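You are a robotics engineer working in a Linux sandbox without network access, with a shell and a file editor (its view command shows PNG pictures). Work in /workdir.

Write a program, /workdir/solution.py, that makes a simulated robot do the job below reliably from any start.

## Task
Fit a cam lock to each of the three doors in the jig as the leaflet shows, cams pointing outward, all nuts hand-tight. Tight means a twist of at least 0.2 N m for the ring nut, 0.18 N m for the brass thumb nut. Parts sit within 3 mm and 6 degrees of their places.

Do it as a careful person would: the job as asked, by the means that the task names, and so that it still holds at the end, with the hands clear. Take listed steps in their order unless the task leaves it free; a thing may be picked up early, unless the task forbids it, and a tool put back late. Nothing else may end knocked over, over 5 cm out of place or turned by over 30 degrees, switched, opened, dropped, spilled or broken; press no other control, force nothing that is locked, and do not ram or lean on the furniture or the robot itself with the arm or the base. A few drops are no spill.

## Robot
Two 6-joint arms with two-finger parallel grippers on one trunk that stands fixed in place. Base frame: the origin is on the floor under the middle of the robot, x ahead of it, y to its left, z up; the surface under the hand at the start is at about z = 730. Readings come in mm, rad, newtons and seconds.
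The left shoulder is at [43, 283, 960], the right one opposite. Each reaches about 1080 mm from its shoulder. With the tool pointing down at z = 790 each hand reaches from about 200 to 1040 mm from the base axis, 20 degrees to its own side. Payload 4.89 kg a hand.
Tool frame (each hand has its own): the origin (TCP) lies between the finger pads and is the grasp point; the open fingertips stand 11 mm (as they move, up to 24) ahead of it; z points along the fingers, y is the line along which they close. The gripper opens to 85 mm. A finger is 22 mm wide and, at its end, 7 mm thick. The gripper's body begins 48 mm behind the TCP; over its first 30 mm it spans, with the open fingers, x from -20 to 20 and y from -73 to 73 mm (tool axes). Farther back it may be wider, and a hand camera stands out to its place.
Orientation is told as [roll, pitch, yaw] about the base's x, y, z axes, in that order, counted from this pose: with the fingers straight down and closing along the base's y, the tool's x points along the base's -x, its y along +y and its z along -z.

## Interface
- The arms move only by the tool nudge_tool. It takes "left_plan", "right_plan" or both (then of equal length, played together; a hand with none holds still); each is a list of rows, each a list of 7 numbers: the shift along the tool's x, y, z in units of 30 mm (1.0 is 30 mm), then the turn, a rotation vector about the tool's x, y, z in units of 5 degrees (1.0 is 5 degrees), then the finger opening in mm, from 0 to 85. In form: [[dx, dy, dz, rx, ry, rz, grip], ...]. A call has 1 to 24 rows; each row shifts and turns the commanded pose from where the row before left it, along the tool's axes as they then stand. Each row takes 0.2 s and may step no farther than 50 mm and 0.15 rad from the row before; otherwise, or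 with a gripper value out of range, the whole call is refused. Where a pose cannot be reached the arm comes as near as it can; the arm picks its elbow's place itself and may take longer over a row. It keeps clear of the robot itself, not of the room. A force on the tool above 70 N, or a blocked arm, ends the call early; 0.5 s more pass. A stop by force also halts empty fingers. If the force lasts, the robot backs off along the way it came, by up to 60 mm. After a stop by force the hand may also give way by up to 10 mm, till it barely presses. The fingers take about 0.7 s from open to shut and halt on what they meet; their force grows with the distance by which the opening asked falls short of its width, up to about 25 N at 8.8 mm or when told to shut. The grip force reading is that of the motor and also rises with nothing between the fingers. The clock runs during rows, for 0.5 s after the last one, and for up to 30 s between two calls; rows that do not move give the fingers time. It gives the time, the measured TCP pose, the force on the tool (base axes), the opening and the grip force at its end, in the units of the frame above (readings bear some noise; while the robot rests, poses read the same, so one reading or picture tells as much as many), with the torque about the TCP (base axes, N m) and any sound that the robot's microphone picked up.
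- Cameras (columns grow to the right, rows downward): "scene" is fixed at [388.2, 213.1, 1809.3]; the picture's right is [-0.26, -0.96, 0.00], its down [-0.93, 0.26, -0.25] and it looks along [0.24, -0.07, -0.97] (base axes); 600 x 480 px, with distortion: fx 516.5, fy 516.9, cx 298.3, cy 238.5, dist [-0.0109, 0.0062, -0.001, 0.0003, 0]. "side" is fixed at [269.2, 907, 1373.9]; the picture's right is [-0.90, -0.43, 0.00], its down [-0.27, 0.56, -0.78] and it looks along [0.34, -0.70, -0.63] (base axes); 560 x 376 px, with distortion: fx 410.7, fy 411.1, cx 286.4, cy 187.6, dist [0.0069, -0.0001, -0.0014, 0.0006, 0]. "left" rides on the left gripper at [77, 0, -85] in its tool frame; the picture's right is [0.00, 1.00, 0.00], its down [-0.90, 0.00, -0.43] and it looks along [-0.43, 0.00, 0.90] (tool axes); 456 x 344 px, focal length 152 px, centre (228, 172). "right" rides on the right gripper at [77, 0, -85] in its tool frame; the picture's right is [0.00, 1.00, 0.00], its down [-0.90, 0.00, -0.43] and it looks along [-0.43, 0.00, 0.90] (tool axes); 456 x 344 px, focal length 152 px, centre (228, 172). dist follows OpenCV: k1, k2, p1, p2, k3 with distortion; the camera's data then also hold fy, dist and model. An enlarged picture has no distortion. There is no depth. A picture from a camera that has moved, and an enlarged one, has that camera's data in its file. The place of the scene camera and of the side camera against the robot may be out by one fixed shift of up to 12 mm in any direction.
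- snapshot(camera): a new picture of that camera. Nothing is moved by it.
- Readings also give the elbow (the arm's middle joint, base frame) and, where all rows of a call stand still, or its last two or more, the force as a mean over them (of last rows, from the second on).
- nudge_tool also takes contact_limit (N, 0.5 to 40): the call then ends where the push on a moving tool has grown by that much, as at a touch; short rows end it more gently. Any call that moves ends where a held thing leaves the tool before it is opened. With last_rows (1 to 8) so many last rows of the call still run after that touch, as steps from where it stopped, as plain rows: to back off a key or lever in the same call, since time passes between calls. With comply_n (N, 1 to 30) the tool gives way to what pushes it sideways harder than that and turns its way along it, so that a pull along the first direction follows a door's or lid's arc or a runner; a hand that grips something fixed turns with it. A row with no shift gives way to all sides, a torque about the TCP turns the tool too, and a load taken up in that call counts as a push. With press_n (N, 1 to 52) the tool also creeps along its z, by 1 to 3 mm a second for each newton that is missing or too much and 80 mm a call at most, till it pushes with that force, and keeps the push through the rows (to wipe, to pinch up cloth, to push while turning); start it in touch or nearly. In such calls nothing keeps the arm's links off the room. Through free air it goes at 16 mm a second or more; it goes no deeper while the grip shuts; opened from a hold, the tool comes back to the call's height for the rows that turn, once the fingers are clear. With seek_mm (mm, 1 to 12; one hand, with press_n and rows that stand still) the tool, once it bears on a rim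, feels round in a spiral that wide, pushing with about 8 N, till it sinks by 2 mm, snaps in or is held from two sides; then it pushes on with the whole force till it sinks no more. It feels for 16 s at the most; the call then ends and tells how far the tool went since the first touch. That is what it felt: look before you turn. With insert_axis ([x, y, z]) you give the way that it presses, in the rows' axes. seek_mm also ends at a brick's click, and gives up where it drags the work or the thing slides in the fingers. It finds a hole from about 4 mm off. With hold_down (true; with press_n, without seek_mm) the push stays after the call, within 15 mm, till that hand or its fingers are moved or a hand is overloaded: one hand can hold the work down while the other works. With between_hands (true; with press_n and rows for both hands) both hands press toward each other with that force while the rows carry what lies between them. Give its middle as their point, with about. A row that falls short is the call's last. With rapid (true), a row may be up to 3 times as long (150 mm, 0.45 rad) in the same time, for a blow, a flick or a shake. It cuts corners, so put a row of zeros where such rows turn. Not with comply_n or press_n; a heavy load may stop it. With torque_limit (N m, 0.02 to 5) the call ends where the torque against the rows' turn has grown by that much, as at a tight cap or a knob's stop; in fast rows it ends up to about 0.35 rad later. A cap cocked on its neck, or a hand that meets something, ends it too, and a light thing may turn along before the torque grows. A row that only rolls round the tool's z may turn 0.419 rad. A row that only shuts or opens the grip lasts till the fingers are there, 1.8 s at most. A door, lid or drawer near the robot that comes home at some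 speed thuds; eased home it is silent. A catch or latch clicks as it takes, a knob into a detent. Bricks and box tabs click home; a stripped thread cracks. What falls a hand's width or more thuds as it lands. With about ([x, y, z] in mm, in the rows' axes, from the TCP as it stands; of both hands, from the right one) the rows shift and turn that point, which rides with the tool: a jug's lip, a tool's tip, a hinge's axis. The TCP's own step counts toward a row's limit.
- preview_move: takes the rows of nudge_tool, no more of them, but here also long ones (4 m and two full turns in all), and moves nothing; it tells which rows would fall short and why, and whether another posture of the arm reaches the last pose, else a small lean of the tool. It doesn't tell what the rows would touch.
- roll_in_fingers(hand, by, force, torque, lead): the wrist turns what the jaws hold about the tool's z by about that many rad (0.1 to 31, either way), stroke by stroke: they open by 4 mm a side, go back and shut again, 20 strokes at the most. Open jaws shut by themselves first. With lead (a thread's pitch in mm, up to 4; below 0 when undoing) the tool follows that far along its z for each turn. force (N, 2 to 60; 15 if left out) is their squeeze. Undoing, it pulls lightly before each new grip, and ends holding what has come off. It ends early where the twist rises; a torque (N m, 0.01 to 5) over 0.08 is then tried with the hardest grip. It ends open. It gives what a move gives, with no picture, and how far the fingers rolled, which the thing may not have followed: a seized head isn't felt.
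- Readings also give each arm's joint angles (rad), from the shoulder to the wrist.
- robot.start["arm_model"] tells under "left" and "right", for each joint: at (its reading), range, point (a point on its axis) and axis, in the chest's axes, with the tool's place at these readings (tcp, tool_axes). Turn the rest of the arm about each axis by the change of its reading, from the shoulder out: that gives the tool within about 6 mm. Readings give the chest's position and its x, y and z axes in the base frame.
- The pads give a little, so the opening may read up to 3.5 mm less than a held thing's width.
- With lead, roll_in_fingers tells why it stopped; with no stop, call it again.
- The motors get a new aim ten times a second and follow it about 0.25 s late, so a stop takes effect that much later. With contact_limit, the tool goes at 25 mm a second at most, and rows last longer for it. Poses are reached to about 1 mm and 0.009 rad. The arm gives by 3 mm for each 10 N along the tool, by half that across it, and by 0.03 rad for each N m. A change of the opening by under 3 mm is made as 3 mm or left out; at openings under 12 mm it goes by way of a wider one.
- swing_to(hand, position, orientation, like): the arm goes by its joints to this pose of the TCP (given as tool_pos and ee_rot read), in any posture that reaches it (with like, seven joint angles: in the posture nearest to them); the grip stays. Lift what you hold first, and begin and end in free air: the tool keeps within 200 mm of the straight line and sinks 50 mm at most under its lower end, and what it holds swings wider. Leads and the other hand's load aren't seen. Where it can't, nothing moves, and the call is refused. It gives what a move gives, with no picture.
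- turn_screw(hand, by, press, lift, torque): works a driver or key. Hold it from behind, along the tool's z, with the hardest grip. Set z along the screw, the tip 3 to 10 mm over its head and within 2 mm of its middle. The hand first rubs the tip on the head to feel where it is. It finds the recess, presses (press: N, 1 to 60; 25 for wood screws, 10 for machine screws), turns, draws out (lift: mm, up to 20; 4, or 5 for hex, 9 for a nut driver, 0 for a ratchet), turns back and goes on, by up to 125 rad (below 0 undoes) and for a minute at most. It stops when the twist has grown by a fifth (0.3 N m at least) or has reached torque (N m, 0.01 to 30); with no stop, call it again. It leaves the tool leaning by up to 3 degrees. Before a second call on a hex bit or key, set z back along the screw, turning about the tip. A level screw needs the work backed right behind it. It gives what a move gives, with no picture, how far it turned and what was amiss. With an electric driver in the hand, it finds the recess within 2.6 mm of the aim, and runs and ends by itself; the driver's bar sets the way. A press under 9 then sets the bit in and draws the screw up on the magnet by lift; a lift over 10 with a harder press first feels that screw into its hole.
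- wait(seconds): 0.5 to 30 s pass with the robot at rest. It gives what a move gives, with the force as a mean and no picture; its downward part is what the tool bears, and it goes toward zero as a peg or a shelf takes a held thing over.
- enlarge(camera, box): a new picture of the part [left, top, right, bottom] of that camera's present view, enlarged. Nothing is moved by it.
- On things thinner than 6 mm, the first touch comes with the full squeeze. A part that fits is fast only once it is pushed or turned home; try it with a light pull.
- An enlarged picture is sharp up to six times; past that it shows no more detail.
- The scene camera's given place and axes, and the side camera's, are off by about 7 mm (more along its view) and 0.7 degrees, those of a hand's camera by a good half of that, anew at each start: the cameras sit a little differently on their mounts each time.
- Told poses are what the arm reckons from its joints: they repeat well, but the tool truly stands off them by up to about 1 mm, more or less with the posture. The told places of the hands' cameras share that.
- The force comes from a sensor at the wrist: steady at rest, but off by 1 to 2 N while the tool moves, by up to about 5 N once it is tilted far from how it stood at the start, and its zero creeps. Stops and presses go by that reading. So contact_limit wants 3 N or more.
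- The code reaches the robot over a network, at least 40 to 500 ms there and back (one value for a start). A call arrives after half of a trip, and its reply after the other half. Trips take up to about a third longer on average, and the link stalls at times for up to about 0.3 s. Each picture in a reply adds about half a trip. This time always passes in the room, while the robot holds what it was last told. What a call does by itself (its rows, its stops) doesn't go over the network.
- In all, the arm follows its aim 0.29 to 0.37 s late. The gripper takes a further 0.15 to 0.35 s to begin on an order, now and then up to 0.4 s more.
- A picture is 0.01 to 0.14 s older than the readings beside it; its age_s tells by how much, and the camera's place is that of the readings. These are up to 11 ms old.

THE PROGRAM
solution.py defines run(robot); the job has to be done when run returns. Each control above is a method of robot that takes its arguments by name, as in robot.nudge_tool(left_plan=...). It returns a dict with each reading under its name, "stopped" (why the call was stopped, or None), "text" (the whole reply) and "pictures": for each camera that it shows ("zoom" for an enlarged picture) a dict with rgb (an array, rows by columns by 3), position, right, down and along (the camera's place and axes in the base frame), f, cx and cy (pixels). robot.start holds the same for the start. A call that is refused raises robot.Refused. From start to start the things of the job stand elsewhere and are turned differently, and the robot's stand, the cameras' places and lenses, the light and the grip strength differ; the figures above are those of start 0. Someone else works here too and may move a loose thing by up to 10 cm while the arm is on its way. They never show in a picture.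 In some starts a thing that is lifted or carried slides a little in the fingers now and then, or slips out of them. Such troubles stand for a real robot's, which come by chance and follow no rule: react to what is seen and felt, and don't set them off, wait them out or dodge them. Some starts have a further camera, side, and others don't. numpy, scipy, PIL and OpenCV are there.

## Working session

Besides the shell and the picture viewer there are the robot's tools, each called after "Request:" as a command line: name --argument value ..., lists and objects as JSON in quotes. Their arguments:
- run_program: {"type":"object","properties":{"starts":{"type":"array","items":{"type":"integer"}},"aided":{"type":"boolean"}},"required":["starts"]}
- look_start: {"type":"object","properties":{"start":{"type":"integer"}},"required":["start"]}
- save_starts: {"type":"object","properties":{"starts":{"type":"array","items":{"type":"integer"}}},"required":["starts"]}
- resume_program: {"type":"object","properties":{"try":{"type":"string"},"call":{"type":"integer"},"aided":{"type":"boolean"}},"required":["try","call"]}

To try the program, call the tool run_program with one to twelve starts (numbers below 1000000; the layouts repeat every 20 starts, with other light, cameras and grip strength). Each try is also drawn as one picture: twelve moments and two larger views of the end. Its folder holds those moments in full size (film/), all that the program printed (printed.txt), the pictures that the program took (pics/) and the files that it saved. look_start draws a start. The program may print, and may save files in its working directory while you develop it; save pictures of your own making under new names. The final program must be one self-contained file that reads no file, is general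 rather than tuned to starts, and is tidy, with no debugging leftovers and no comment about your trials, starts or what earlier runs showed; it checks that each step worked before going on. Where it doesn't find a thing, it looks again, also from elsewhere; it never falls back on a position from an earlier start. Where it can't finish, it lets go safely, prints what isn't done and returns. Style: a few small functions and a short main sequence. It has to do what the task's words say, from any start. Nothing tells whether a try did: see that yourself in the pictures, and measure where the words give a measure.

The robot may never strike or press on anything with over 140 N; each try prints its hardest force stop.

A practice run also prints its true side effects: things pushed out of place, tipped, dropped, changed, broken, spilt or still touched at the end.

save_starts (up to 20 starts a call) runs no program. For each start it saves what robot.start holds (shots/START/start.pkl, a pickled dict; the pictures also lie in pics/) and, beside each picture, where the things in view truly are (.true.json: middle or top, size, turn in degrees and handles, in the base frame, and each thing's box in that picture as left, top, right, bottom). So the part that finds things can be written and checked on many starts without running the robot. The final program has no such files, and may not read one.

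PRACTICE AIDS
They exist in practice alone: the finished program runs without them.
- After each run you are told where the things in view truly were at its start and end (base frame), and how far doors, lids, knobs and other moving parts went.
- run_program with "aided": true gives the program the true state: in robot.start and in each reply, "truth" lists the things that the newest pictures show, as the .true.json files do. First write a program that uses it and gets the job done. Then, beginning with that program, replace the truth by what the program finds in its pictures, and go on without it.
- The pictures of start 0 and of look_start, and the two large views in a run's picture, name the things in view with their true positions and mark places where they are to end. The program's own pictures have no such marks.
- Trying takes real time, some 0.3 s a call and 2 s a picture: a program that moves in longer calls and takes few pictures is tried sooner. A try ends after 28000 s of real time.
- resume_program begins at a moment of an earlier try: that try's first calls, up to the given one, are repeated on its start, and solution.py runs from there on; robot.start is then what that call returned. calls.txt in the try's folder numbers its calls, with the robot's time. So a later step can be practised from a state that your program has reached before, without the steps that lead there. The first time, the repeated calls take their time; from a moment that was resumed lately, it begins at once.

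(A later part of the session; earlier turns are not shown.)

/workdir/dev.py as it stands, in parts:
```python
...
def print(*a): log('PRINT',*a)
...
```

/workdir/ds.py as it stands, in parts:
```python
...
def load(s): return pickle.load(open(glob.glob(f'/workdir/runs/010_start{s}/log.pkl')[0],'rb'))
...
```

```bash
cd /workdir && cat src/g_grasp.py src/h_fit.py
```

```text
# ---------------------------------------------------------------- picking up and putting down

APPROACH = shift(z=-35)     # from where the hand goes straight for a part


@dataclass
class Grasp:
    tool: np.ndarray        # in the frame of the part
    opening: int


def grip_pose(kind, lean, aside=0.):
    """The tool pose, in the frame of a part, with the fingers leaning against its axis and moved aside."""
    sine, cosine = np.sin(lean * DEG), np.cos(lean * DEG)
    beyond, height = 3 * sine, kind.tips + 11 * abs(sine)
    if abs(lean) > 120:     # from its foot's side
        beyond, height = 8 * sine, 2 * kind.shape.middle[2] - height
    tips = frame((0, beyond, height), np.array([0, sine, -cosine]), np.array([0, cosine, sine]))
    return tips @ shift(np.copysign(aside, lean), 0, -fingertip(kind.width))


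def plan_grasp(bench, arm, part, period, leans, asides=(0,), suits=lambda held: True):
    """The easiest of these grasps that touches nothing else, or None."""
    kind, choices = part.kind, []
    for spin, lean, aside in itertools.product(level(range(0, 360, period)), leans, asides):
        grip = spin @ grip_pose(kind, lean, aside)
        tool = part.pose @ grip
        slant = np.pi - tilt(tool)
        if slant < 54 * DEG and arm.reaches(tool) and arm.reaches(tool @ APPROACH) and suits(inverse(grip)):
            cost = 2 * slant + abs(lean) / 60 + aside / 3 + 6 * abs(tool[2, 1]) + abs(arm.roll(tool)) / 3
            choices += [(cost + .7 * slack + (spare < 12) + (margin < 4), margin,
                         Grasp(grip @ shift(z=-slack), kind.width + spare))
                        for slack, spare, margin in itertools.product(range(4), (12, 7), (4, 1))]
    reliefs = {margin: bench.relief(margin, without=part) for margin in (4, 1)}
    for _, margin, grasp in sorted(choices, key=lambda choice: choice[0]):
        if all(reliefs[margin].clearance(arm.body(part.pose @ grasp.tool @ shift(z=-back), grasp.opening, kind.width)) > .7
               for back in (0, 8, 17, 26, 35)):
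            return grasp
    return None


def pick_up(bench, arm, part, grasp, views):
    """Go to the part, see that it is still there, and grip it."""
    kind, others = part.kind, bench.hiding(part)
    arm.grip = grasp.opening
    bench.travel(arm, part.pose @ grasp.tool @ APPROACH)
    view = arm.camera.look(part.middle, kind.shape.radius + 12)
    part.pose = refine(kind.shape, views + [view], part.pose, (1, 1, 1, .02, .02, .02), (1, .7, .5, .4), others)
    if support(kind.shape, [view], part.pose, others) < .6 * kind.near:
        raise Failed(f'the {kind.name} is no longer where it was')
    goal = part.pose @ grasp.tool
    arm.settle(goal @ APPROACH, .5)
    arm.move(goal, step=4, contact_limit=6)
    if distance(arm.tool[:3, 3], goal[:3, 3]) > 3:
        raise Failed(f'something is in the way of the {kind.name}')
    missed = (inverse(arm.tool) @ goal)[:3, 3]
    arm.set_grip(0)
    if not -2.6 < arm.width - kind.width < 3:
        arm.set_grip(grasp.opening)
        raise Failed(f'the fingers did not close on the {kind.name}')
    bench.loose.remove(part)
    arm.part, arm.held = part, shift(missed[0], 0, missed[2]) @ inverse(grasp.tool)


def check_hold(arm):
    """See that the part is still in the fingers as it was gripped, and just how it sits there."""
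    kind, expected = arm.part.kind, arm.tool @ arm.held
    if arm.width < kind.width - 3:
        raise Failed(f'the {kind.name} slipped out of the fingers')
    middle = apply(expected, kind.shape.middle)
    views = [arm.camera.look(middle, kind.shape.radius + 12)]
    pose, backing = best_fit(kind.shape, views, [expected], spread=(.5, .3, .5, .003, .02, .003),
                             reaches=(1, .7, .5, .4), axes=arm.tool)
    slides = [shift(*middle) @ turn(*arm.tool[:3, 1] * tip * DEG) @ shift(*-middle + arm.tool[:3, :3] @ [x, 0, z]) @ expected
              for x, z, tip in itertools.product((-3, 0, 3), (0, 3, 6), (-12, 0, 12))]
    slid, more = best_fit(kind.shape, views, slides, spread=(3, .3, 3, .003, .15, .003), reaches=(2, 1, .7, .4), axes=arm.tool)
    if more > 1.3 * backing:
        arm.held = inverse(arm.tool) @ slid
        raise Failed(f'the {kind.name} has slid in the fingers')
    arm.held = inverse(arm.tool) @ pose


def let_go(arm, opening):
    """Open the fingers and draw them back."""
    arm.part = None
    arm.set_grip(opening)
    arm.go(arm.tool @ APPROACH)


def free_places(bench, near):
    """Points on the bare bench that both arms reach with ease, nearest first."""
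    relief = bench.relief(48)
    places = [np.array([x, y, bench.table]) for x in range(400, 720, 20) for y in range(-300, 320, 20)]
    places = [place for place in places if relief.at(place) < bench.table + 1
              and all(arm.stretch(arm.hand(place + 60 * UP)) < 735 for arm in bench.arms)]
    return sorted(places, key=lambda place: distance(place, near))


def release_poses(kind, held, lying):
    """The tool poses, over a point of the bench, in which to let go of a part that is held so."""
    def resting(ways):
        return [shift(z=-apply(way, kind.shape.points)[:, 2].min()) @ way @ inverse(held) for way in ways]
    if lying:
        ways = [side @ turn(y=-98 * DEG) @ spin for side in level(range(0, 360, 30)) for spin in level(range(0, 360, 6))]
        return [pose for pose in resting(ways) if tilt(pose) > 108 * DEG]
    lean, closing = np.pi - tilt(held), inverse(held)[:3, 1]
    tip = np.clip(lean - 36 * DEG, 0, 0 if kind in (BARREL, DOOR) else 60 * DEG)        # a flat part settles on its foot
    tips = [turn(*closing * angle) for angle in ((tip, -tip) if lean < 155 * DEG else (np.pi,))]
    poses = resting(level(range(0, 360, 20)) @ max(tips, key=lambda way: tilt(way @ inverse(held))))
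    return [shift(z=max(9 - apply(pose, PALM)[:, 2].min(), 0)) @ pose for pose in poses]


def put_down(bench, arm):
    """Set the held part on the bare bench: upright if the grasp allows it, else so that the next grasp does."""
    part, relief, opening = arm.part, bench.relief(8), arm.part.kind.width + 14
    lying = part.kind is BARREL and tilt(arm.held) < 110 * DEG
    rests = release_poses(part.kind, arm.held, lying)

    def possible(goal):
        placed, tools = goal @ arm.held, [goal]
        if lying:
            tools.append(frame(apply(placed, 25 * UP) + 20 * UP, -.7 * placed[:3, 2] - UP, UP))
        return (all(arm.reaches(pose) for tool in tools for pose in (tool, shift(z=90) @ tool, tool @ APPROACH))
                and relief.clearance(apply(placed, part.kind.shape.points)) > -4
                and all(relief.clearance(arm.body(pose, opening, part.kind.width)) > -4
                        for tool in tools for pose in (tool, tool @ APPROACH)))

    def bother(goal):
        return (np.linalg.norm(rotation_vector(inverse(arm.tool) @ goal)) + abs(arm.roll(goal)) / 2 - 20 * tilt(goal)
                + 2 * abs(arm.wrist(goal[:3, 3], goal[:3, 2])[2] @ goal[:3, 2]))
    goals = (goal for place in free_places(bench, arm.tool[:3, 3])
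             for goal in sorted((shift(*place) @ rest for rest in rests), key=bother) if possible(goal))
    goal = next(goals, None)
    if goal is None:
        raise Failed(f'there is no room for the {part.kind.name}')
    bench.travel(arm, shift(z=16) @ goal)
    arm.move(shift(z=-min(apply(goal, PALM)[:, 2].min() - bench.table - 9, 8)) @ goal, step=2, contact_limit=4)
    part.pose = arm.tool @ arm.held
    part.pose[2, 3] -= max(part.middle[2] - bench.table - part.kind.shape.middle[2], 0)
    bench.loose.append(part)
    let_go(arm, opening)


def escapes(bench, part):
    """The directions and lengths by which a part can slide; first those that end where it has most room."""
    points, choices = part.points[::7], []
    bare, *roomy = (bench.relief(margin, without=part) for margin in (0, 6, 12, 24))
    for length, way in itertools.product(range(25, 140, 10), map(heading, np.arange(0, 360, 10) * DEG)):
        moved = points + np.outer(np.arange(0, length + 1, 5), way)[:, None]
        if moved[-1, :, 0].min() > 380 and np.mean(moved[..., 2] < bare.at(moved) - 2, 1).max() < .06:
            hemmed = np.mean([np.clip(relief.at(moved[-1]) - moved[-1, :, 2], 0, 15) for relief in roomy])
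            choices.append((hemmed + length / 1000, way, length))
    return [choice[1:] for choice in sorted(choices, key=lambda choice: choice[0])]


def plan_shove(bench, arm, part):
    """The poses between which shut fingers can push a part to where it has room, and its shift; or None."""
    around, others, centre = bench.relief(2), bench.relief(2, without=part), part.points.mean(0)
    for (way, length), aside in itertools.product(escapes(bench, part), (0, -4, 4, -8, 8)):
        line = frame(centre, -UP, way) @ shift(y=aside)
        along, across, down = apply(inverse(line), part.points).T
        met = along[(abs(across) < 7) & (down < 0)].min(initial=0)
        track = np.outer(np.linspace(along.min() - 15, met + length - 9, length // 8 + 3), way)
        for pose in sorted(line @ shift(z=-fingertip(0)) @ level(range(0, 360, 90)), key=lambda pose: abs(arm.roll(pose))):
            body = arm.body(pose, 0, 0)
            lift = 2 - min(around.clearance(body + track[0]), *(others.clearance(body + step) for step in track))
            ends = [shift(*step + lift * UP) @ pose for step in track[[0, -1]]]
            if lift < -down.min() - 6 and all(arm.reaches(end) and arm.reaches(end @ APPROACH) for end in ends):
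                return *ends, way * length
    return None


def shove(bench, arm, part, start, end, slide):
    """Push a part along the bench with shut fingers."""
    bench.use(arm)
    arm.grip = 0.
    bench.travel(arm, start @ APPROACH)
    arm.settle(start @ APPROACH, .5)
    arm.move(start, step=4, contact_limit=5)
    if distance(arm.tool[:3, 3], start[:3, 3]) < 3:
        arm.move(end, step=4, contact_limit=8)
        part.pose = shift(*slide + (arm.tool - end)[:3, 3]) @ part.pose
        arm.move(shift(*-3 * unit(slide)) @ arm.tool)
    arm.go(arm.tool @ APPROACH)
    arm.set_grip(40)


# ---------------------------------------------------------------- fitting the parts

def fitting_pose(arm, kind, seat, held):
    """The tool pose that brings a part, held so, to its seat, or None."""
    poses = [seat @ spin @ inverse(held) for spin in level(range(0, 360, kind.symmetry))]
    return min((pose for pose in poses if arm.reaches(pose) and arm.reaches(shift(z=55) @ pose)),
               key=lambda pose: abs(arm.roll(pose) + 45 * DEG), default=None)


def choose(bench, kind, station):
    """The next part for a station, the arm that is to fit it, and the arm that can pick it up."""
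    seat = bench.seat(kind, station)[:3, 3]
    parts = [part for part in bench.loose if part.kind is kind and part.hue in (None, bench.hues[station])]
    if not parts:
        raise Failed(f'no {kind.name} was found')

    def trouble(arm, part):
        return (3 * max(arm.effort(seat) - 760, 0) + max(arm.effort(part.middle) - 750, 0) + 20 * (arm is not bench.working)
                + 20 * (tilt(part.pose) > .4) + arm.effort(part.middle) / 100
                + 60 * sum(distance(part.middle, place) < 15 for place in bench.awkward)
                - 50 * (distance(part.middle, seat) < 70))
    fitter, part = min(itertools.product(bench.arms, parts), key=lambda pair: trouble(*pair))
    return part, fitter, fitter if fitter.effort(part.middle) < 780 else bench.nearest(part.middle)


def stand_up(bench, arm, part, views):
    """Move a part that lies awkwardly to where it is easier to take, with whichever arm can grip it or else push it."""
    period = 10 if part.kind is BARREL and tilt(part.pose) > 10 * DEG else 15 if part.kind is THUMB else part.kind.period
    upright, sideways = range(-30, 67, 6), [*range(72, 115, 6), *range(-114, -71, 6)]
    for leans in (upright, sideways) if part.kind in (BARREL, DOOR) else (upright, sideways, [138], [144], [162, 180, -162]):
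        for picker in sorted(bench.arms, key=lambda other: other is not arm):
            grasp = plan_grasp(bench, picker, part, period, leans, (0, 4, 7))
            if grasp and (picker is arm or picker.effort(part.middle) < 780):
                pick_up(bench, picker, part, grasp, views if picker is arm else bench.inspect(picker, part))
                return put_down(bench, picker)
    for pusher in sorted(bench.arms, key=lambda other: other is not arm):
        way = plan_shove(bench, pusher, part)
        if way:
            return shove(bench, pusher, part, *way)
    bench.awkward.append(part.middle)
    raise Failed(f'there is no way to grip the {part.kind.name}')


def fetch(bench, kind, station):
    """Pick up a part in a grasp in which it can be fitted. Gives the arm that holds it."""
    part, fitter, arm = choose(bench, kind, station)
    for _ in range(5):
        views = bench.inspect(arm, part)
        if arm is fitter and (kind is not BARREL or tilt(part.pose) < 10 * DEG):
            grasp = plan_grasp(bench, arm, part, kind.period, [0],
                               suits=lambda held: fitting_pose(arm, kind, bench.seat(kind, station), held) is not None)
            if grasp:
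                pick_up(bench, arm, part, grasp, views)
                return arm
        stand_up(bench, arm, part, views)
        arm = fitter
    raise Failed(f'the {kind.name} does not stand')


def sits(bench, part, station, above=0.):
    """Whether the part is on its seat, or straight over it by no more than above."""
    kind, error = part.kind, inverse(bench.seat(part.kind, station)) @ part.pose
    return (np.hypot(*error[:2, 3]) < (3 if kind in (BARREL, DOOR) else 4) and -2 < error[2, 3] < 2 + above
            and tilt(error) < {BARREL: 4, DOOR: 4, CAM: 15}.get(kind, 8 + above) * DEG
            and (kind in THREADS or abs(wrap(yaw(error) / DEG, kind.symmetry)) < 6))


def sight_seat(bench, arm, station):
    """Look past the held part at its station. Gives the part's pose where it enters, and where it ends."""
    kind, stack = arm.part.kind, bench.fitted[station]
    roll = arm.roll(fitting_pose(arm, kind, bench.seat(kind, station), arm.held))
    pocket, on_jig = bench.seat(BARREL, station), kind in (BARREL, DOOR)
    views = bench.close_views(arm, pocket[:3, 3] + (10 if on_jig else 30) * UP, 62 if on_jig else 30, roll, ((35, 65), (35, -65)))
    jig = bench.jig
    if on_jig:
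        jig = refine(JIG, views, jig, (1, 1, 1, .001, .001, .002), (2, 1.5, 1, .7, .5, .4), bench.hiding(None, pocket[:3, 3], 150))
    seat = jig @ inverse(bench.jig) @ bench.seat(kind, station)
    if kind is BARREL:
        return seat, seat
    barrel = stack[BARREL]
    barrel.pose, backing = best_fit(BARREL.shape, views, [barrel.pose], bench.hiding(barrel), spread=(1, 1, .5, .01, .01, .05),
                                    reaches=(2, 1.5, 1, .7, .5, .4))
    if kind is DOOR and not (backing > BARREL.near and sits(bench, barrel, station)):
        del stack[BARREL]
        raise Failed('the lock barrel is not as it was put')
    entry = shift(*(apply(barrel.pose, 32 * UP) - pocket[:3, 3])[:2]) @ bench.seat(kind, station)
    if kind is CAM:
        entry = entry @ turn(z=wrap(yaw(barrel.pose) - yaw(entry), np.pi) / 2)
    return entry, seat if kind is DOOR else entry


def height_over(arm, seat):
    return (arm.tool @ arm.held - seat)[2, 3]


def mount(bench, arm, station):
    """Lower the held part to its seat, or a nut to the start of its thread."""
    kind = arm.part.kind
    entry, seat = sight_seat(bench, arm, station)
    hover = shift(z=bench.table + 68 - seat[2, 3])
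    bench.travel(arm, hover @ fitting_pose(arm, kind, entry, arm.held))
    check_hold(arm)
    first, last = (fitting_pose(arm, kind, pose, arm.held) for pose in (entry, seat))
    if first is None or last is None or np.pi - tilt(last) > 8 * DEG:
        raise Failed(f'the {kind.name} has turned in the fingers')
    arm.settle(hover @ first)
    arm.move(shift(z=12) @ first, shift(z=7) @ last, shift(z=-3) @ last, step=1.5, contact_limit=4)
    expected = THREADS[kind].length if kind in THREADS else 0
    if height_over(arm, seat) > expected + 2.5:
        arm.play([], rest=3, press_n=8, seek_mm=3)
    if abs(height_over(arm, seat) - expected) > 2.5:
        arm.go(hover @ last)
        raise Failed(f'the {kind.name} does not go home')
```

```bash
cd /workdir && cat src/d_arm.py src/h_nuts.py src/e_parts.py
```

```text
# ---------------------------------------------------------------- arms

SIDE_WALL, BACK_WALL = -550, 1040       # y and x that the arms keep clear of


def fingertip(opening):
    """How far the fingertips stand ahead of the TCP."""
    return np.sqrt(57.5 ** 2 - (opening / 2 - 5.5) ** 2) - 33


def block(low, high, spacing):
    """Points all over the faces of a box."""
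    axes = [np.linspace(a, b, int(np.ceil((b - a) / spacing)) + 1) for a, b in zip(low, high)]
    points = np.stack(np.meshgrid(*axes), -1).reshape(-1, 3)
    return points[((points == low) | (points == high)).any(1)]


PALM = np.vstack([block((-22, -68, -95), (22, 68, -46), 7), block((-44, -44, -300), (44, 44, -72), 11),
                  block((44, -22, -125), (102, 22, -64), 7)])


@functools.lru_cache(None)
def hand_points(opening, width):
    """Points on the hand, in the tool frame, with the room that its fingers sweep in closing on this width."""
    tip = fingertip(width)
    finger = np.vstack([block((-11, width / 2 + 2, tip - 32), (11, opening / 2 + 7, tip), 2.5),
                        block((-8, opening / 2 + 7, tip - 32), (8, opening / 2 + 13, tip - 7), 3),
                        block((-20, width / 2, -48), (20, opening / 2 + 32, tip - 32), 6)])
    return np.vstack([finger, finger * [1, -1, 1], PALM])


class Arm:
    """One arm with its gripper and hand camera. Moves are reckoned from the measured pose."""

    def __init__(self, robot, side):
        self.robot, self.side, self.reply, self.grip = robot, side, robot.start, 85.
        self.sign = 1 if side == 'left' else -1
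        self.shoulder = robot.start['arm_model'][side]['point'][0] + np.array(robot.start['chest position'])
        self.camera = Camera(robot, side, self)
        self.parking = self.hand(self.shoulder + ([200, 190, 240] if side == 'left' else [250, 30, 240]))
        self.part, self.held = None, None       # the part in its fingers, and its pose in the tool frame

    def read(self, name):
        return np.array(self.reply[f'{self.side}_{name}'])

    @property
    def tool(self):
        pose = shift(*self.read('tool_pos'))
        pose[:3, :3] = Rotation.from_euler('xyz', self.read('ee_rot')).as_matrix() @ np.diag([-1., 1., -1.])
        return pose

    @property
    def width(self):
        return float(self.read('gripper_width'))

    def blinds(self):
        """The planes of the finger pads, which hide things from the camera."""
        half, tip = self.width / 2, fingertip(min(self.width, 85))
        pads = [block((-11, half + .3, tip - 38), (11, half + 7.5, tip), 99) * [1, side, 1] for side in (1, -1)]
        return [ConvexHull(apply(self.tool, pad)).equations for pad in pads]

    def body(self, pose, opening, width):
        """Points on the hand and the wrist with the tool at pose."""
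        inner = self.wrist(pose[:3, 3], pose[:3, 2])[1]
        return np.vstack([apply(pose, hand_points(opening, width)), inner + 80 * sphere(60)])

    def wrist(self, point, z):
        """The middles of the two wrist joints, and the axis of the shoulder, elbow and inner wrist joint."""
        outer = point - 242 * z
        out = (outer - self.shoulder)[:2]
        bearing = np.arctan2(out[1], out[0]) + self.sign * np.arcsin(133.3 / max(np.linalg.norm(out), 140))
        across = heading(bearing + np.pi / 2)
        return outer, outer - 100 * unit(np.cross(z, across)), across

    def hand(self, point, z=-UP, roll=0.):
        """The tool pose at point with the fingers along z and the last joint at roll."""
        outer, inner, _ = self.wrist(np.array(point, float), unit(z))
        return frame(point, z, inner - outer) @ turn(z=roll)

    def over(self, point, offset, z=-UP, roll=0.):
        """The tool pose from which the point lies at offset."""
        pose = self.hand(point, z, roll)
        for _ in range(3):
            pose = self.hand(point - pose[:3, :3] @ offset, z, roll)
        return pose

    def roll(self, pose):
        return yaw(inverse(self.hand(pose[:3, 3], pose[:3, 2])) @ pose)

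    def stretch(self, pose):
        _, inner, across = self.wrist(pose[:3, 3], pose[:3, 2])
        return np.linalg.norm(np.cross(inner - self.shoulder, across))

    def effort(self, point):
        """How far the arm has to stretch to work at the point."""
        return self.stretch(self.hand(point + 70 * UP))

    def reaches(self, pose):
        _, inner, across = self.wrist(pose[:3, 3], pose[:3, 2])
        forearm = inner + 127 * self.sign * across
        return (250 < self.stretch(pose) < 800 and abs(self.roll(pose)) < 168 * DEG
                and abs(across @ pose[:3, 2]) < np.sin(72 * DEG) and forearm[1] > SIDE_WALL + 70)

    def path(self, start, goal, step=45.):
        """Poses along a straight line, with the last joint kept within its range."""
        rolls = self.roll(start), self.roll(goal)
        swing = np.hypot(np.arccos(np.clip(start[:3, 2] @ goal[:3, 2], -1, 1)), rolls[1] - rolls[0])
        count = int(max(distance(start[:3, 3], goal[:3, 3]) / step, swing / .14)) + 1
        while True:
            poses = [self.hand(start[:3, 3] * (1 - t) + goal[:3, 3] * t, start[:3, 2] * (1 - t) + goal[:3, 2] * t,
                               rolls[0] * (1 - t) + rolls[1] * t) for t in np.linspace(0, 1, count + 1)]
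            if all(np.linalg.norm(rotation_vector(inverse(a) @ b)) < .148 for a, b in zip(poses, poses[1:])):
                return poses[1:]
            count += 1

    def play(self, steps, rest=0, **how):
        """Make these steps, each in the tool's own axes. Gives the reason for an early stop, or None."""
        rows = [np.r_[step[:3, 3] / 30, rotation_vector(step) / (5 * DEG), self.grip].tolist()
                for step in steps + [np.eye(4)] * rest]
        for first in range(0, len(rows), 24):
            self.reply = self.robot.nudge_tool(**{f'{self.side}_plan': rows[first:first + 24]}, **how)
            if self.reply['stopped']:
                break
        return self.reply['stopped']

    def move(self, *goals, step=45., rest=2, **how):
        poses = [pose for start, goal in zip((self.tool,) + goals, goals) for pose in self.path(start, goal, step)]
        return self.play([inverse(a) @ b for a, b in zip([self.tool] + poses, poses)], rest, **how)

    def spin(self, angle, step=.41, **how):
        """Turn about the tool's axis, clockwise as the wrist sees it."""
        count = int(abs(angle) / step) + 1
        return self.play([turn(z=angle / count)] * count, **how)

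    def go(self, *goals):
        """Move through free air."""
        for way in (goals, goals[-1:]):
            stopped = self.move(*way)
            if stopped:
                raise Failed(f'the {self.side} arm was {stopped.split(";")[0]}')
            if distance(self.tool[:3, 3], goals[-1][:3, 3]) < 8:
                return
        raise Failed(f'the {self.side} arm did not get there')

    def settle(self, goal, within=.25):
        """Make up for the small error that a move leaves."""
        for _ in range(4):
            error = inverse(self.tool) @ goal
            if np.linalg.norm(error[:3, 3]) < within and np.linalg.norm(rotation_vector(error)) < .006:
                break
            self.go(goal)

        self.grip = float(np.clip(opening, 0, 85))
        self.play([], rest=3)


# ---------------------------------------------------------------- nuts

@dataclass
class Thread:
    pitch: float
    length: float       # from where the nut takes to its seat
    torque: float       # to which it is tightened; the ring nut has to hold the barrel against the thumb nut's
    stiffness: float    # N m for each degree of tightening
    press: dict         # the push that keeps the barrel from turning with the nut


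THREADS = {RING: Thread(1.5, 9, .42, .035, {'press_n': 15}), THUMB: Thread(1., 6, .26, .014, {})}
BARREL_LEAD = 2 * DEG       # tightening the nuts takes the barrel a little way clockwise


def twist(arm):
    return float(arm.read('ft_torque')[2])


def regrip(arm, kind, centre, roll):
    """Open the fingers, turn them by whole flats to just over this roll and shut them at centre. Gives the idle twist."""
    arm.set_grip(kind.width + 12)
    arm.spin((roll - arm.roll(arm.tool)) // -(kind.period * DEG) * -kind.period * DEG)
    arm.go(frame(centre, -UP, arm.tool[:3, 0]))
    idle = twist(arm)
    arm.set_grip(0)
    if not -3 < arm.width - kind.width < 4.5:
        raise Failed(f'the fingers did not close on the {kind.name}')
    return idle


def run_down(arm, kind, end, left):
    """Turn the gripped nut, stroke by stroke, down what is left of its thread, till it meets its seat with the TCP at end."""
    thread = THREADS[kind]
    for _ in range(11):
        before = arm.roll(arm.tool)
        stopped = arm.spin(160 * DEG - before, .23, press_n=4, torque_limit=.08)
        left -= thread.pitch * (arm.roll(arm.tool) - before) / (2 * np.pi)
        if stopped and left < 2:
            return
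        regrip(arm, kind, end + max(left, 0) * UP, -165 * DEG)
    raise Failed(f'the {kind.name} does not take')


def barrel_error(bench, arm, station):
    """By how much the barrel in the gripped ring nut stands anticlockwise of its place."""
    seat, ring = (bench.seat(kind, station) for kind in (BARREL, RING))
    barrel = bench.fitted[station][BARREL]
    views = [arm.camera.look(apply(seat, 30 * UP), 20)]
    others = bench.hiding(barrel) + RING.shape.planes(frame(ring[:3, 3], UP, arm.tool[:3, 1]))
    guesses = [frame(barrel.pose[:3, 3], UP, seat[:3, 0]) @ spin for spin in level(range(-24, 25, 8))]
    pose, _ = best_fit(BARREL.shape, views, guesses, others, spread=(1, 1, .3, .003, .003, .1), reaches=(2, 1.5, 1, .7, .5, .4))
    barrel.pose = pose @ turn(z=square_turn(views[0], pose))
    return wrap(yaw(barrel.pose) - yaw(seat), np.pi)


def straighten_barrel(bench, arm, station):
    """Loosen the gripped ring nut, which then takes the barrel along, and turn the barrel straight."""
    arm.spin(-28 * DEG, .1, rest=2)
    for _ in range(5):
        error = barrel_error(bench, arm, station) - BARREL_LEAD
        if abs(error) < 1.2 * DEG:
            break
        arm.spin(error, .1, rest=2)


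def tighten(arm, kind, idle):
    """Tighten the gripped nut in small steps, to its torque or nearly so if the fingers begin to give."""
    thread = THREADS[kind]
    arm.play([], rest=3, **thread.press)
    for _ in range(22):
        share = (twist(arm) - idle) / thread.torque
        if share > (.8 if arm.width > kind.width + .7 else 1):
            return
        arm.spin(np.clip((1.05 - share) * thread.torque / thread.stiffness, 1.5, 7) * DEG, **thread.press)
    raise Failed(f'the {kind.name} does not get tight')


def screw_down(bench, arm, station):
    """Screw the gripped nut hand-tight, with the barrel straight."""
    kind, arm.part = arm.part.kind, None
    seat = bench.seat(kind, station)
    end = np.r_[arm.tool[:2, 3], seat[2, 3] + kind.tips + fingertip(kind.width)]
    run_down(arm, kind, end, min(height_over(arm, seat), THREADS[kind].length))
    for leeway in (2.5, 3, 3.5, 4, 4.5):
        idle = regrip(arm, kind, end, -70 * DEG)
        if kind is RING:
            straighten_barrel(bench, arm, station)
        tighten(arm, kind, idle)
        arm.set_grip(kind.width + 12)
        if kind is THUMB or abs(barrel_error(bench, arm, station) - DEG) < leeway * DEG:
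            return
    raise Failed('the barrel does not stay straight')


# ---------------------------------------------------------------- the things of the job

def turns(tilts, step, spins=(0,)):
    """Turns that tip the z axis by these angles to all sides, step apart, each with these spins (degrees)."""
    return [turn(*heading(side) * tip * DEG) @ turn(z=spin * DEG) for tip in tilts for spin in spins
            for side in np.linspace(0, 2 * np.pi, int(360 * np.sin(tip * DEG) / step) + 1, endpoint=False)]


def level(spins):
    return turns([0], 1, spins)


@dataclass(eq=False)
class Kind:
    """A kind of part. Its frame lies in its foot, with z up and x across the faces by which it is gripped."""
    name: str
    shape: Shape
    turns: list         # the ways in which it usually lies
    falls: list         # further ways after a fall, counted from the heading of the likeliest usual one
    width: float        # between the gripped faces
    period: int         # degrees between equal grips about its axis
    tips: float         # height of the fingertips over its foot
    symmetry: int       # degrees between the ways in which it fits its seat
    seat: tuple         # its place in the frame of a pocket
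    near: float         # the least support in close views
    far: float          # the least support in a view from afar


BARREL = Kind(
    'lock barrel',
    Shape([[disc(9, 0), disc(11.5, 2), disc(11.5, 4)], [disc(9, 4, flat=8), disc(9, 23.5, flat=8), disc(7.5, 25, flat=6.5)],
           [oblong(7.5, 7.5, 25), oblong(7.5, 7.5, 32)], [disc(2.9, 32, 16), disc(2.9, 42.5, 16), disc(2, 44, 16)]]),
    turns=level(range(0, 180, 15)) + turns([18, 35, 52, 67, 83, 98], 9), falls=[],
    width=16, period=180, tips=7, symmetry=180, seat=(0, 0, -4), near=.22, far=.28)
DOOR = Kind(
    'door',
    Shape([[oblong(58, 120, 0), oblong(58, 120, 10)]], tops=[disc(9.35, 10, flat=8.35) - [0, 36, 0]], spacing=2.),
    turns=level(range(0, 360, 4)), falls=turns([10, 20, 30], 10, (0, 180)),
    width=58, period=180, tips=2, symmetry=360, seat=(0, 36, 0), near=.35, far=.3)
RING = Kind(
    'ring nut',
    Shape([[disc(15, 0, 6), disc(15, 9, 6)]], tops=[disc(9.45, 9)], bottoms=[disc(9.45, 0)]),
    turns=turns([0, 15, 30, 45], 15, range(0, 60, 12)), falls=turns([90], 15, range(0, 60, 12)),
    width=26, period=60, tips=2, symmetry=15, seat=(0, 0, 10), near=.32, far=.43)
CAM = Kind(
    'cam',
    Shape([rounded(20, 20, 8, 2.1), rounded(14, 30, 3, 1, y=-23)],
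          tops=[oblong(8.6, 8.6, 8), oblong(12.6, 27, 3.01, y=-23.8)], bottoms=[oblong(8.6, 8.6, 0), oblong(12.6, 27, -.01, y=-23.8)]),
    turns=level(range(0, 360, 6)),
    falls=DOOR.falls + [spin @ turn(y=roll * DEG) for spin in level([-6, 0, 6, 174, 180, 186]) for roll in (90, 180, 270)],
    width=20, period=180, tips=.5, symmetry=360, seat=(0, 0, 21), near=.34, far=.43)
THUMB = Kind(
    'thumb nut',
    Shape([[disc(13, 3), disc(13, 12)]], tops=[disc(3.3, 12, 16)], bottoms=[disc(3.3, 0, 16)]),
    turns=turns(range(0, 91, 15), 15), falls=turns(range(90, 181, 15), 15),
    width=26, period=45, tips=2.5, symmetry=15, seat=(0, 0, 29), near=.32, far=.37)

STATIONS = (-100., 0., 100.)
JIG = Shape([], tops=[line for x in STATIONS for line in (oblong(30, 30, .5, x, 22), oblong(50, 8, .5, x, -72),
                                                          disc(13.2, 0) + [x, -36, 0])], spacing=2.)
JIG_BLOCKS = ([oblong(310, 156, 0)] + [oblong(28, 7, 5, x, 64) for x in STATIONS]
              + [oblong(6, 14, 5, x + a, b) for x in STATIONS for a in (-33, 33) for b in (-50, 50)])
MAT = Shape([], tops=[oblong(240, 200, 0)], spacing=4.)
LEAFLET = Shape([], tops=[oblong(420, 297, 0, y=148.5)], spacing=6.)


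@dataclass(eq=False)
class Part:
    kind: Kind
    pose: np.ndarray
    hue: float = None       # of a door

    @property
    def middle(self):
        return apply(self.pose, self.kind.shape.middle)

    @property
    def points(self):
        return apply(self.pose, self.kind.shape.points)

    @property
    def planes(self):
        return self.kind.shape.planes(self.pose)


def best_fit(shape, views, guesses, others=(), reach=.4, **how):
    """The best of the refined guesses, and its support."""
    poses = [refine(shape, views, guess, others=others, **how) for guess in guesses]
    return max(((pose, support(shape, views, pose, others, reach)) for pose in poses), key=lambda fit: fit[1])


def sight_jig(view, turns, middle):
    """The jig's rough pose in one view, and its support."""
    return best_fit(JIG, [view], search(JIG, [view], turns, middle, (50, 50, 0), 2.), reach=2,
                    spread=(5, 5, .01, .001, .001, .1), reaches=(5, 4, 3, 2))


def locate(kind, views, centre, extent, others=()):
    """The part of this kind that close views show near centre, or None."""
    cell = 2. if kind is DOOR else 1.4
    guesses = search(kind.shape, views, kind.turns, centre, extent, cell, 8)
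    if kind.falls:
        guesses += search(kind.shape, views, turn(z=yaw(guesses[0])) @ kind.falls, centre, extent, cell, 3)
    pose, backing = best_fit(kind.shape, views, guesses, others, reaches=(2 * cell, 1.5 * cell, 1, .7, .5, .4))
    if kind is BARREL:
        pose, backing = best_fit(kind.shape, views, [pose @ spin for spin in level(range(0, 180, 30))], others,
                                 reaches=(1, .7, .5, .4))
    return Part(kind, pose) if backing > kind.near else None


def metal(view, spot, radius):
    """How much of the view near the spot has the colour of brass, of steel, and of glare on either."""
    hues, saturations, brightness = view.colours_at(spot, radius)
    return np.mean([(np.abs(hues - 45) < 15) & (saturations > .5), saturations < .3, brightness > .85], 1)


def recognise(kind, view, spot):
    """The part of this kind that a view from afar shows at the spot, and its credit, which is over 1 if it is plain."""
    brass, steel, glare = metal(view, spot, 10)
    if glare + (brass if kind is THUMB else steel) < .3:
        return None, 0.
    ways = level([0]) if kind is THUMB and brass < .3 else kind.turns
    extent, crowd, fits = .9 * kind.shape.radius, view.crowding(spot), []
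    for guess in search(kind.shape, [view], ways, spot, (extent, extent, 0), count=12 if kind is BARREL else 6):
        pose, backing = best_fit(kind.shape, [view], [guess], reach=.6, spread=(3, 3, 3, .1, .1, .3), reaches=(2.5, 2, 1.5, 1, .7))
        if kind is BARREL:
            axis = view.project(apply(pose, np.outer([5, 15, 25, 35], UP)))
            backing = np.sqrt(backing * np.clip(ndimage.map_coordinates(crowd, axis.T[::-1], order=1), 0, .45).mean())
        if kind is THUMB:       # not on something yellow
            backing *= min(1.35 - metal(view, spot, 30)[0], 1)
        fits.append((Part(kind, pose), backing / kind.far))
    return max(fits, key=lambda fit: fit[1])


def square_turn(view, pose):
    """By how much a barrel's square is turned from this pose: the turn at which its edges run most crisply along it."""
    grey, eye = blur(view.rgb.mean(2), .8), unit(view.pose[:2, 3] - pose[:2, 3])
    strips = np.stack(np.meshgrid(np.arange(3.2, 4.8, .05), np.arange(-2.9, 2.9, .1), (25, 32), indexing='ij'), -1)

    def crispness(side):
        pixels = np.moveaxis(view.project(apply(side, strips)), -1, 0)
        return (np.diff(ndimage.map_coordinates(grey, pixels[::-1], order=1).mean(1), axis=0) ** 2).sum()
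    sides = [side for side in pose @ level(range(0, 360, 90)) if side[:2, 0] @ eye > .55]
    return max(np.arange(-8, 8, .25) * DEG, key=lambda angle: sum(crispness(side @ turn(z=angle)) for side in sides))
```

```bash
cd /workdir && awk '$1>=60 && $1<=100' runs/029_start136/out.txt | cut -c1-420 | head -70; cat dev.py
```

```text
64 119 seat [-0.18  0.55 -0.5 ] y0.0 [-0.18  0.55 -0.5 ] y0.0 []
66 123 hold [-0.02 -0.34 -0.14] [-0.03  0.47  0.  ] [0.5, 0.52] w 15.9
72 138   > nudge_tool {'contact_limit': 4} ['stopped in row 16 (right hand): CONTACT']
72 138 mounted, gap -0.83 [629.3 230.1 776.7] F[-0.4  0.3  1.4] T[-0.06 -0.05  0.01] w15.9/42
80 149 locate lock barrel [629.3 230.1 767.8] t0.1 y30.0 | true d[-0.3 -0.1  0.2] y30.0 t0 [0.48]
81 149 DONE lock barrel 0 barrel z768 y0
81 149 STATE done
81 149 ===== lock barrel 1 None
88 161 locate lock barrel [ 482.5 -266.2  738.7] t98.6 y171.8 | true d[-0.5  0.2  0.3] y172.0 t98 [0.39]
88 161 plan right None
88 161 plan left open 28 lean 66 slant 33 roll -137 tip [ 0.   0.  18.3]
96 179 locate lock barrel [ 481.8 -266.   739.5] t98.8 y175.3 | true d[ 0.2 -0.  -0.5] y172.0 t98 [0.38]
97 185   > nudge_tool {} ['left hand out of reach, approached as far as the arm can: row 16 (row 16: joint 3 at its end (1 is at the shoulder); short by 2.0 mm and 0.122 rad)']
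98 186   > nudge_tool {} ['left hand out of reach, approached as far as the arm can: row 2 (row 2: joint 3 at its end (1 is at the shoulder); short by 12.0 mm and 0.122 rad)']
98 186 PRINT Trying again: the left arm did not get there.
100 189   > nudge_tool {} ['left hand out of reach, approached as far as the arm can: row 1 (row 1: joint 3 at its end (1 is at the shoulder); short by 31.0 mm and 0.0 rad)']

# ======== DEV ========
import pickle, time, traceback, os, sys, builtins
def print(*a): log('PRINT',*a)
np.set_printoptions(precision=2,suppress=True,linewidth=220)
OUT=open('out.txt','w'); CALLS=[0]; CLOCK=[0]; TRUTH={}; VIEWS=[]; G={}
def log(*a):
    builtins.print('%d %.0f'%(CALLS[0],CLOCK[0]),*[round(float(x),2) if isinstance(x,(float,np.floating)) else x for x in a],file=OUT,flush=True)
def pp(T): return '%s t%.1f y%.1f'%(T[:3,3].round(1),tilt(T)/DEG,yaw(T)/DEG)
def extra(r): return [l for l in r['text'].split('\n') if l.strip() and not l.startswith(('left_','right_','chest','clock','left joints','right joints'))]
class Spy:
    def __init__(s,robot): s._r=robot; s.start=robot.start; s.Refused=robot.Refused
    def __getattr__(s,name):
        f=getattr(s._r,name)
        def g(**kw):
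            CALLS[0]+=1; r=f(**kw); CLOCK[0]=r.get('clock',CLOCK[0])
            if r.get('truth'): TRUTH['last']=r['truth']
            x=[l.replace("the force on the tool changed by as much as was asked; the commanded pose now lies on the row's line, as far along as the tool got",'CONTACT') for l in extra(r)]
            if name not in('enlarge','snapshot') and (x or name!='nudge_tool'): log('  >',name,{k:v for k,v in kw.items() if 'plan' not in k},x)
            return r
        return g
def truth_near(kind,P):
    name={'lock barrel':'barrel','door':'pigeon'}.get(kind.name,kind.name)
    T=[t for t in TRUTH.get('last',[]) if name in t['name']]
    if not T: return None
    t=min(T,key=lambda t:distance(t['centre'],P)); return 'true d%s y%s t%s'%((np.array(t['centre'])-P).round(1),t['yaw'],t['tilt'])
def ppp(p): return '%s %s t%.1f y%.1f | %s'%(p.kind.name,p.middle.round(1),tilt(p.pose)/DEG,yaw(p.pose)/DEG,truth_near(p.kind,p.middle))
def state(arm): return '%s F%s T%s w%.1f/%.0f'%(arm.tool[:3,3],arm.read('wrist_force'),arm.read('ft_torque'),arm.width,arm.read('grasp_force'))
KINDS={k.name:k for k in (BARREL,DOOR,RING,CAM,THUMB)}
def pk(p): return p and (p.kind.name,p.pose,p.hue)
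def upk(t): return t and Part(KINDS[t[0]],t[1],t[2])
def save_state(b,name):
    pickle.dump(dict(jig=b.jig,hues=b.hues,table=b.table,fixtures=b.fixtures,working=b.working and b.working.side,call=CALLS[0],start=G['start'],
        loose=[pk(p) for p in b.loose],fitted=[[pk(p) for p in st.values()] for st in b.fitted],arms=[(a.reply,a.grip,pk(a.part),a.held) for a in b.arms],
        cams=[(c.fix,c.mounts) for c in [b.scene]+[a.camera for a in b.arms]]),open('state_%d.pkl'%CALLS[0],'wb'))
    log('STATE',name)
def begin(robot,path=None):
    robot=Spy(robot); d=path and pickle.load(open(path,'rb'))
    if d: robot.start=d['start']
    G['start']={k:v for k,v in robot.start.items() if k!='truth'}; b=G['bench']=Bench(robot)
    if d:
        b.jig,b.hues,b.table,b.fixtures=d['jig'],d['hues'],d['table'],d['fixtures']; CALLS[0]=d['call']
        b.working={a.side:a for a in b.arms}.get(d['working']); b.loose=[upk(t) for t in d['loose']]
        b.fitted=[{KINDS[t[0]]:upk(t) for t in st} for st in d['fitted']]
        for a,(r,g,p,h) in zip(b.arms,d['arms']): a.reply,a.grip,a.part,a.held=r,g,upk(p),h
        for c,(f,m) in zip([b.scene]+[a.camera for a in b.arms],d['cams']): c.fix,c.mounts=f,m
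    return b
def after(owner,name,note):
    f=getattr(owner,name) if owner else globals()[name]
    def g(*a,**k):
        r=f(*a,**k); note(r,*a,**k); return r
    setattr(owner,name,g) if owner else globals().__setitem__(name,g)
def _look(v,cam,point,radius):
    pickle.dump(dict(call=CALLS[0],cam=cam.name,told=v.told,fix=cam.fix,f=v.f,centre=v.centre,blinds=v.blinds,point=point,tool=cam.carrier,
        png=cv2.imencode('.png',v.rgb)[1],by=sys._getframe(2).f_code.co_name,truth=TRUTH.get('last')),VIEWFILE); VIEWFILE.flush()
VIEWFILE=open('views.pkl','wb'); after(Camera,'look',_look)
after(None,'best_fit',lambda r,*a,**k:G.setdefault('fits',[]).append(round(float(r[1]),2)))
def fits(n=3): f=G.get('fits',[])[-n:]; G['fits']=[]; return f
after(None,'locate',lambda r,kind,*a,**k:log('locate',ppp(r) if r else kind.name+' NONE',fits(1)))
after(None,'plan_grasp',lambda r,b,arm,part,*a,**k:log('plan',arm.side,r and 'open %d lean %.0f slant %.0f roll %.0f tip %s'%(r.opening,180-tilt(r.tool)/DEG,180-tilt(part.pose@r.tool)/DEG,arm.roll(part.pose@r.tool)/DEG,apply(r.tool,[0,0,fingertip(part.kind.width)]).round(1))))
after(None,'pick_up',lambda r,b,arm,*a:(log('picked',state(arm)),G.__setitem__('held',arm.held)))
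after(None,'check_hold',lambda r,arm:log('hold',apply(arm.held,arm.part.kind.shape.middle)-apply(G.get('held',arm.held),arm.part.kind.shape.middle),rotation_vector(arm.held@inverse(G.get('held',arm.held)))/DEG,fits(2),'w',arm.width))
after(None,'put_down',lambda r,b,arm:log('put down',ppp(b.loose[-1])))
after(None,'sight_seat',lambda r,b,arm,st:log('seat',*['%s y%.1f'%((T-b.seat(arm.part.kind,st))[:3,3],wrap(yaw(T)-yaw(b.jig))/DEG) for T in r],fits(1)))
after(None,'mount',lambda r,b,arm,st:log('mounted, gap',height_over(arm,b.seat(arm.part.kind,st)),state(arm)))
def _survey(r,b,*a):
    TRUTH['last']=b.robot.snapshot(camera='scene').get('truth') or []
    bad=[]
    for p in b.loose:
        T=[t for t in TRUTH['last'] if {'lock barrel':'barrel','door':'pigeon'}.get(p.kind.name,p.kind.name) in t['name']]
        if T and min(distance(t['centre'][:2],p.middle[:2]) for t in T)>6: bad.append(ppp(p))
    log('survey',len(b.loose),'missing',[k.name for k in b.missing()],'bad',bad)
after(Bench,'survey',_survey)
def stack(b,st,cam):
    T=b.robot.snapshot(camera=cam).get('truth') or []
    jig=[t for t in T if 'jig' in t['name']]; y0=jig[0]['yaw'] if jig else yaw(b.jig)/DEG
    P=b.seat(BARREL,st)[:3,3]
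    T={t['name'].split()[-1] if 'nut' not in t['name'] else t['name'].split()[0]:t for t in T if distance(t['centre'][:2],P[:2])<45}
    return ' '.join('%s z%.0f y%.0f%s'%(k,t['centre'][2],wrap(t['yaw']-y0,180 if k=='barrel' else 360),' t%d'%t['tilt'] if t['tilt'] else '') for k,t in T.items() if k!='jig')
def _spin(r,arm,angle,*a,**k):
    if arm.grip==0: log('spin %.0f'%(angle/DEG),'z%.1f'%arm.tool[2,3],'F',arm.read('wrist_force'),'T%.2f w%.1f'%(twist(arm),arm.width))
after(Arm,'spin',_spin)
after(None,'barrel_error',lambda r,b,arm,st:log('barrel err',r/DEG,fits(1),truth_near(BARREL,b.fitted[st][BARREL].middle),'jig %.1f'%(yaw(b.jig)/DEG)))
after(None,'tighten',lambda r,arm,kind,idle:log('TIGHT',kind.name,twist(arm)-idle,arm.width,arm.read('grasp_force')))
after(Bench,'get_bearings',lambda r,b:(G.__setitem__('bench',b),save_state(b,'bearings')))
_fit=fit
def fit(b,kind,st,begun):
    log('=====',kind.name,st,begun and 'begun'); _fit(b,kind,st,begun); log('DONE',kind.name,st,stack(b,st,b.working.side)); save_state(b,'done')
after(None,'plan_shove',lambda r,b,arm,part:log('shove plan',arm.side,r and [pp(x) for x in r[:2]]))
after(None,'shove',lambda r,b,arm,part,*a:log('shoved',ppp(part)))
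```

```bash
cd /workdir && ls runs/029_start136; cat reach.py | head -60; python3 -c "
import pickle,numpy as np
np.set_printoptions(precision=3,suppress=True)
d=pickle.load(open('runs/029_start136/state_81.pkl','rb'))
m=d['start']['arm_model']
for s in m:
    print(s)
    for k,v in m[s].items(): print(' ',k,np.array(v).tolist() if k!='x' else v)
"; sed -n 95,100p runs/029_start136/calls.txt | cut -c1-600
```

```text
calls.txt
film
film.png
out.txt
pics
printed.txt
solution.py
state_48.pkl
state_81.pkl
views.pkl
import json,glob,numpy as np
def truth(s):
    T={}
    for f in sorted(glob.glob(f'shots/{s%20}/pics/*.true.json')):
        for t in json.load(open(f))['things']: T[(t['name'],tuple(t['centre']))]=t
    return list(T.values())
if __name__=='__main__':
  for s in range(20):
    T=truth(s); j=[t for t in T if 'jig' in t['name']][0]; a=np.radians(j['yaw']); R=np.array([[np.cos(a),-np.sin(a)],[np.sin(a),np.cos(a)]])
    d=lambda p,y:int(np.hypot(p[0]-60,p[1]-y))
    pk=[j['centre'][:2]+R@[x,-36] for x in(-100,0,100)]
    print(s,'pockets L',[d(p,420) for p in pk],'R',[d(p,-420) for p in pk],end=' | ')
    for k in('barrel','ring','cam','thumb'): print(k,sorted(d(t['centre'],420) for t in T if k in t['name']),end=' ')
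    print('Rmax',max(d(t['centre'],-420) for t in T if 'door' not in t['name']))
left
  at [0.281, 0.1487, 0.0, 1.69803, 1.84638, 1.57132, 0.2803]
  range [[-2.96706, 2.96706], [-1.65806, 1.95477], [0.0, 0.0], [0.03491, 2.86234], [-1.15192, 4.76475], [-2.96706, 2.96706], [-3.05433, 3.05433]]
  point [[60.0, 420.0, 0.0], [21.7, 287.4, 0.0], [21.7, 287.4, 0.0], [118.6, 395.8, 420.3], [481.0, 291.2, 313.5], [445.8, 169.2, 313.5], [541.8, 141.5, 213.5]]
  axis [[0.0, 0.0, -1.0], [0.2773, 0.9608, 0.0], [0.0, 0.0, 0.0], [0.2773, 0.9608, 0.0], [-0.2773, -0.9608, 0.0], [0.9608, -0.2773, -0.0003], [0.0002, -0.0005, 1.0]]
  slides [False, False, False, False, False, False, False]
  tcp [541.8, 141.6, 71.4]
  tool_axes [[-1.0, 0.0006, 0.0002], [0.0006, 1.0, 0.0005], [-0.0002, 0.0005, -1.0]]
right
  at [-0.02042, 0.25744, 0.0, 1.69541, 1.9525, 1.57097, -0.02077]
  range [[-2.96706, 2.96706], [-1.65806, 1.95477], [0.0, 0.0], [0.03491, 2.86234], [-1.15192, 4.76475], [-2.96706, 2.96706], [-3.05433, 3.05433]]
  point [[60.0, -420.0, 0.0], [62.8, -282.0, 0.0], [62.8, -282.0, 0.0], [168.3, -415.2, 411.0], [532.0, -422.7, 264.8], [534.6, -295.7, 264.8], [634.5, -297.7, 164.8]]
  axis [[0.0, 0.0, 1.0], [0.0205, 0.9998, 0.0], [0.0, 0.0, 0.0], [0.0205, 0.9998, 0.0], [-0.0205, -0.9998, 0.0], [-0.9998, 0.0205, 0.0004], [-0.0004, -0.0001, -1.0]]
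  slides [False, False, False, False, False, False, False]
  tcp [634.5, -297.8, 22.7]
  tool_axes [[-1.0, -0.0003, 0.0004], [-0.0003, 1.0, -0.0001], [-0.0004, -0.0001, -1.0]]
95 179.4 s nudge_tool
96 179.6 s enlarge
97 184.9 s nudge_tool
98 186.1 s nudge_tool
99 187.9 s nudge_tool
100 188.9 s nudge_tool
```

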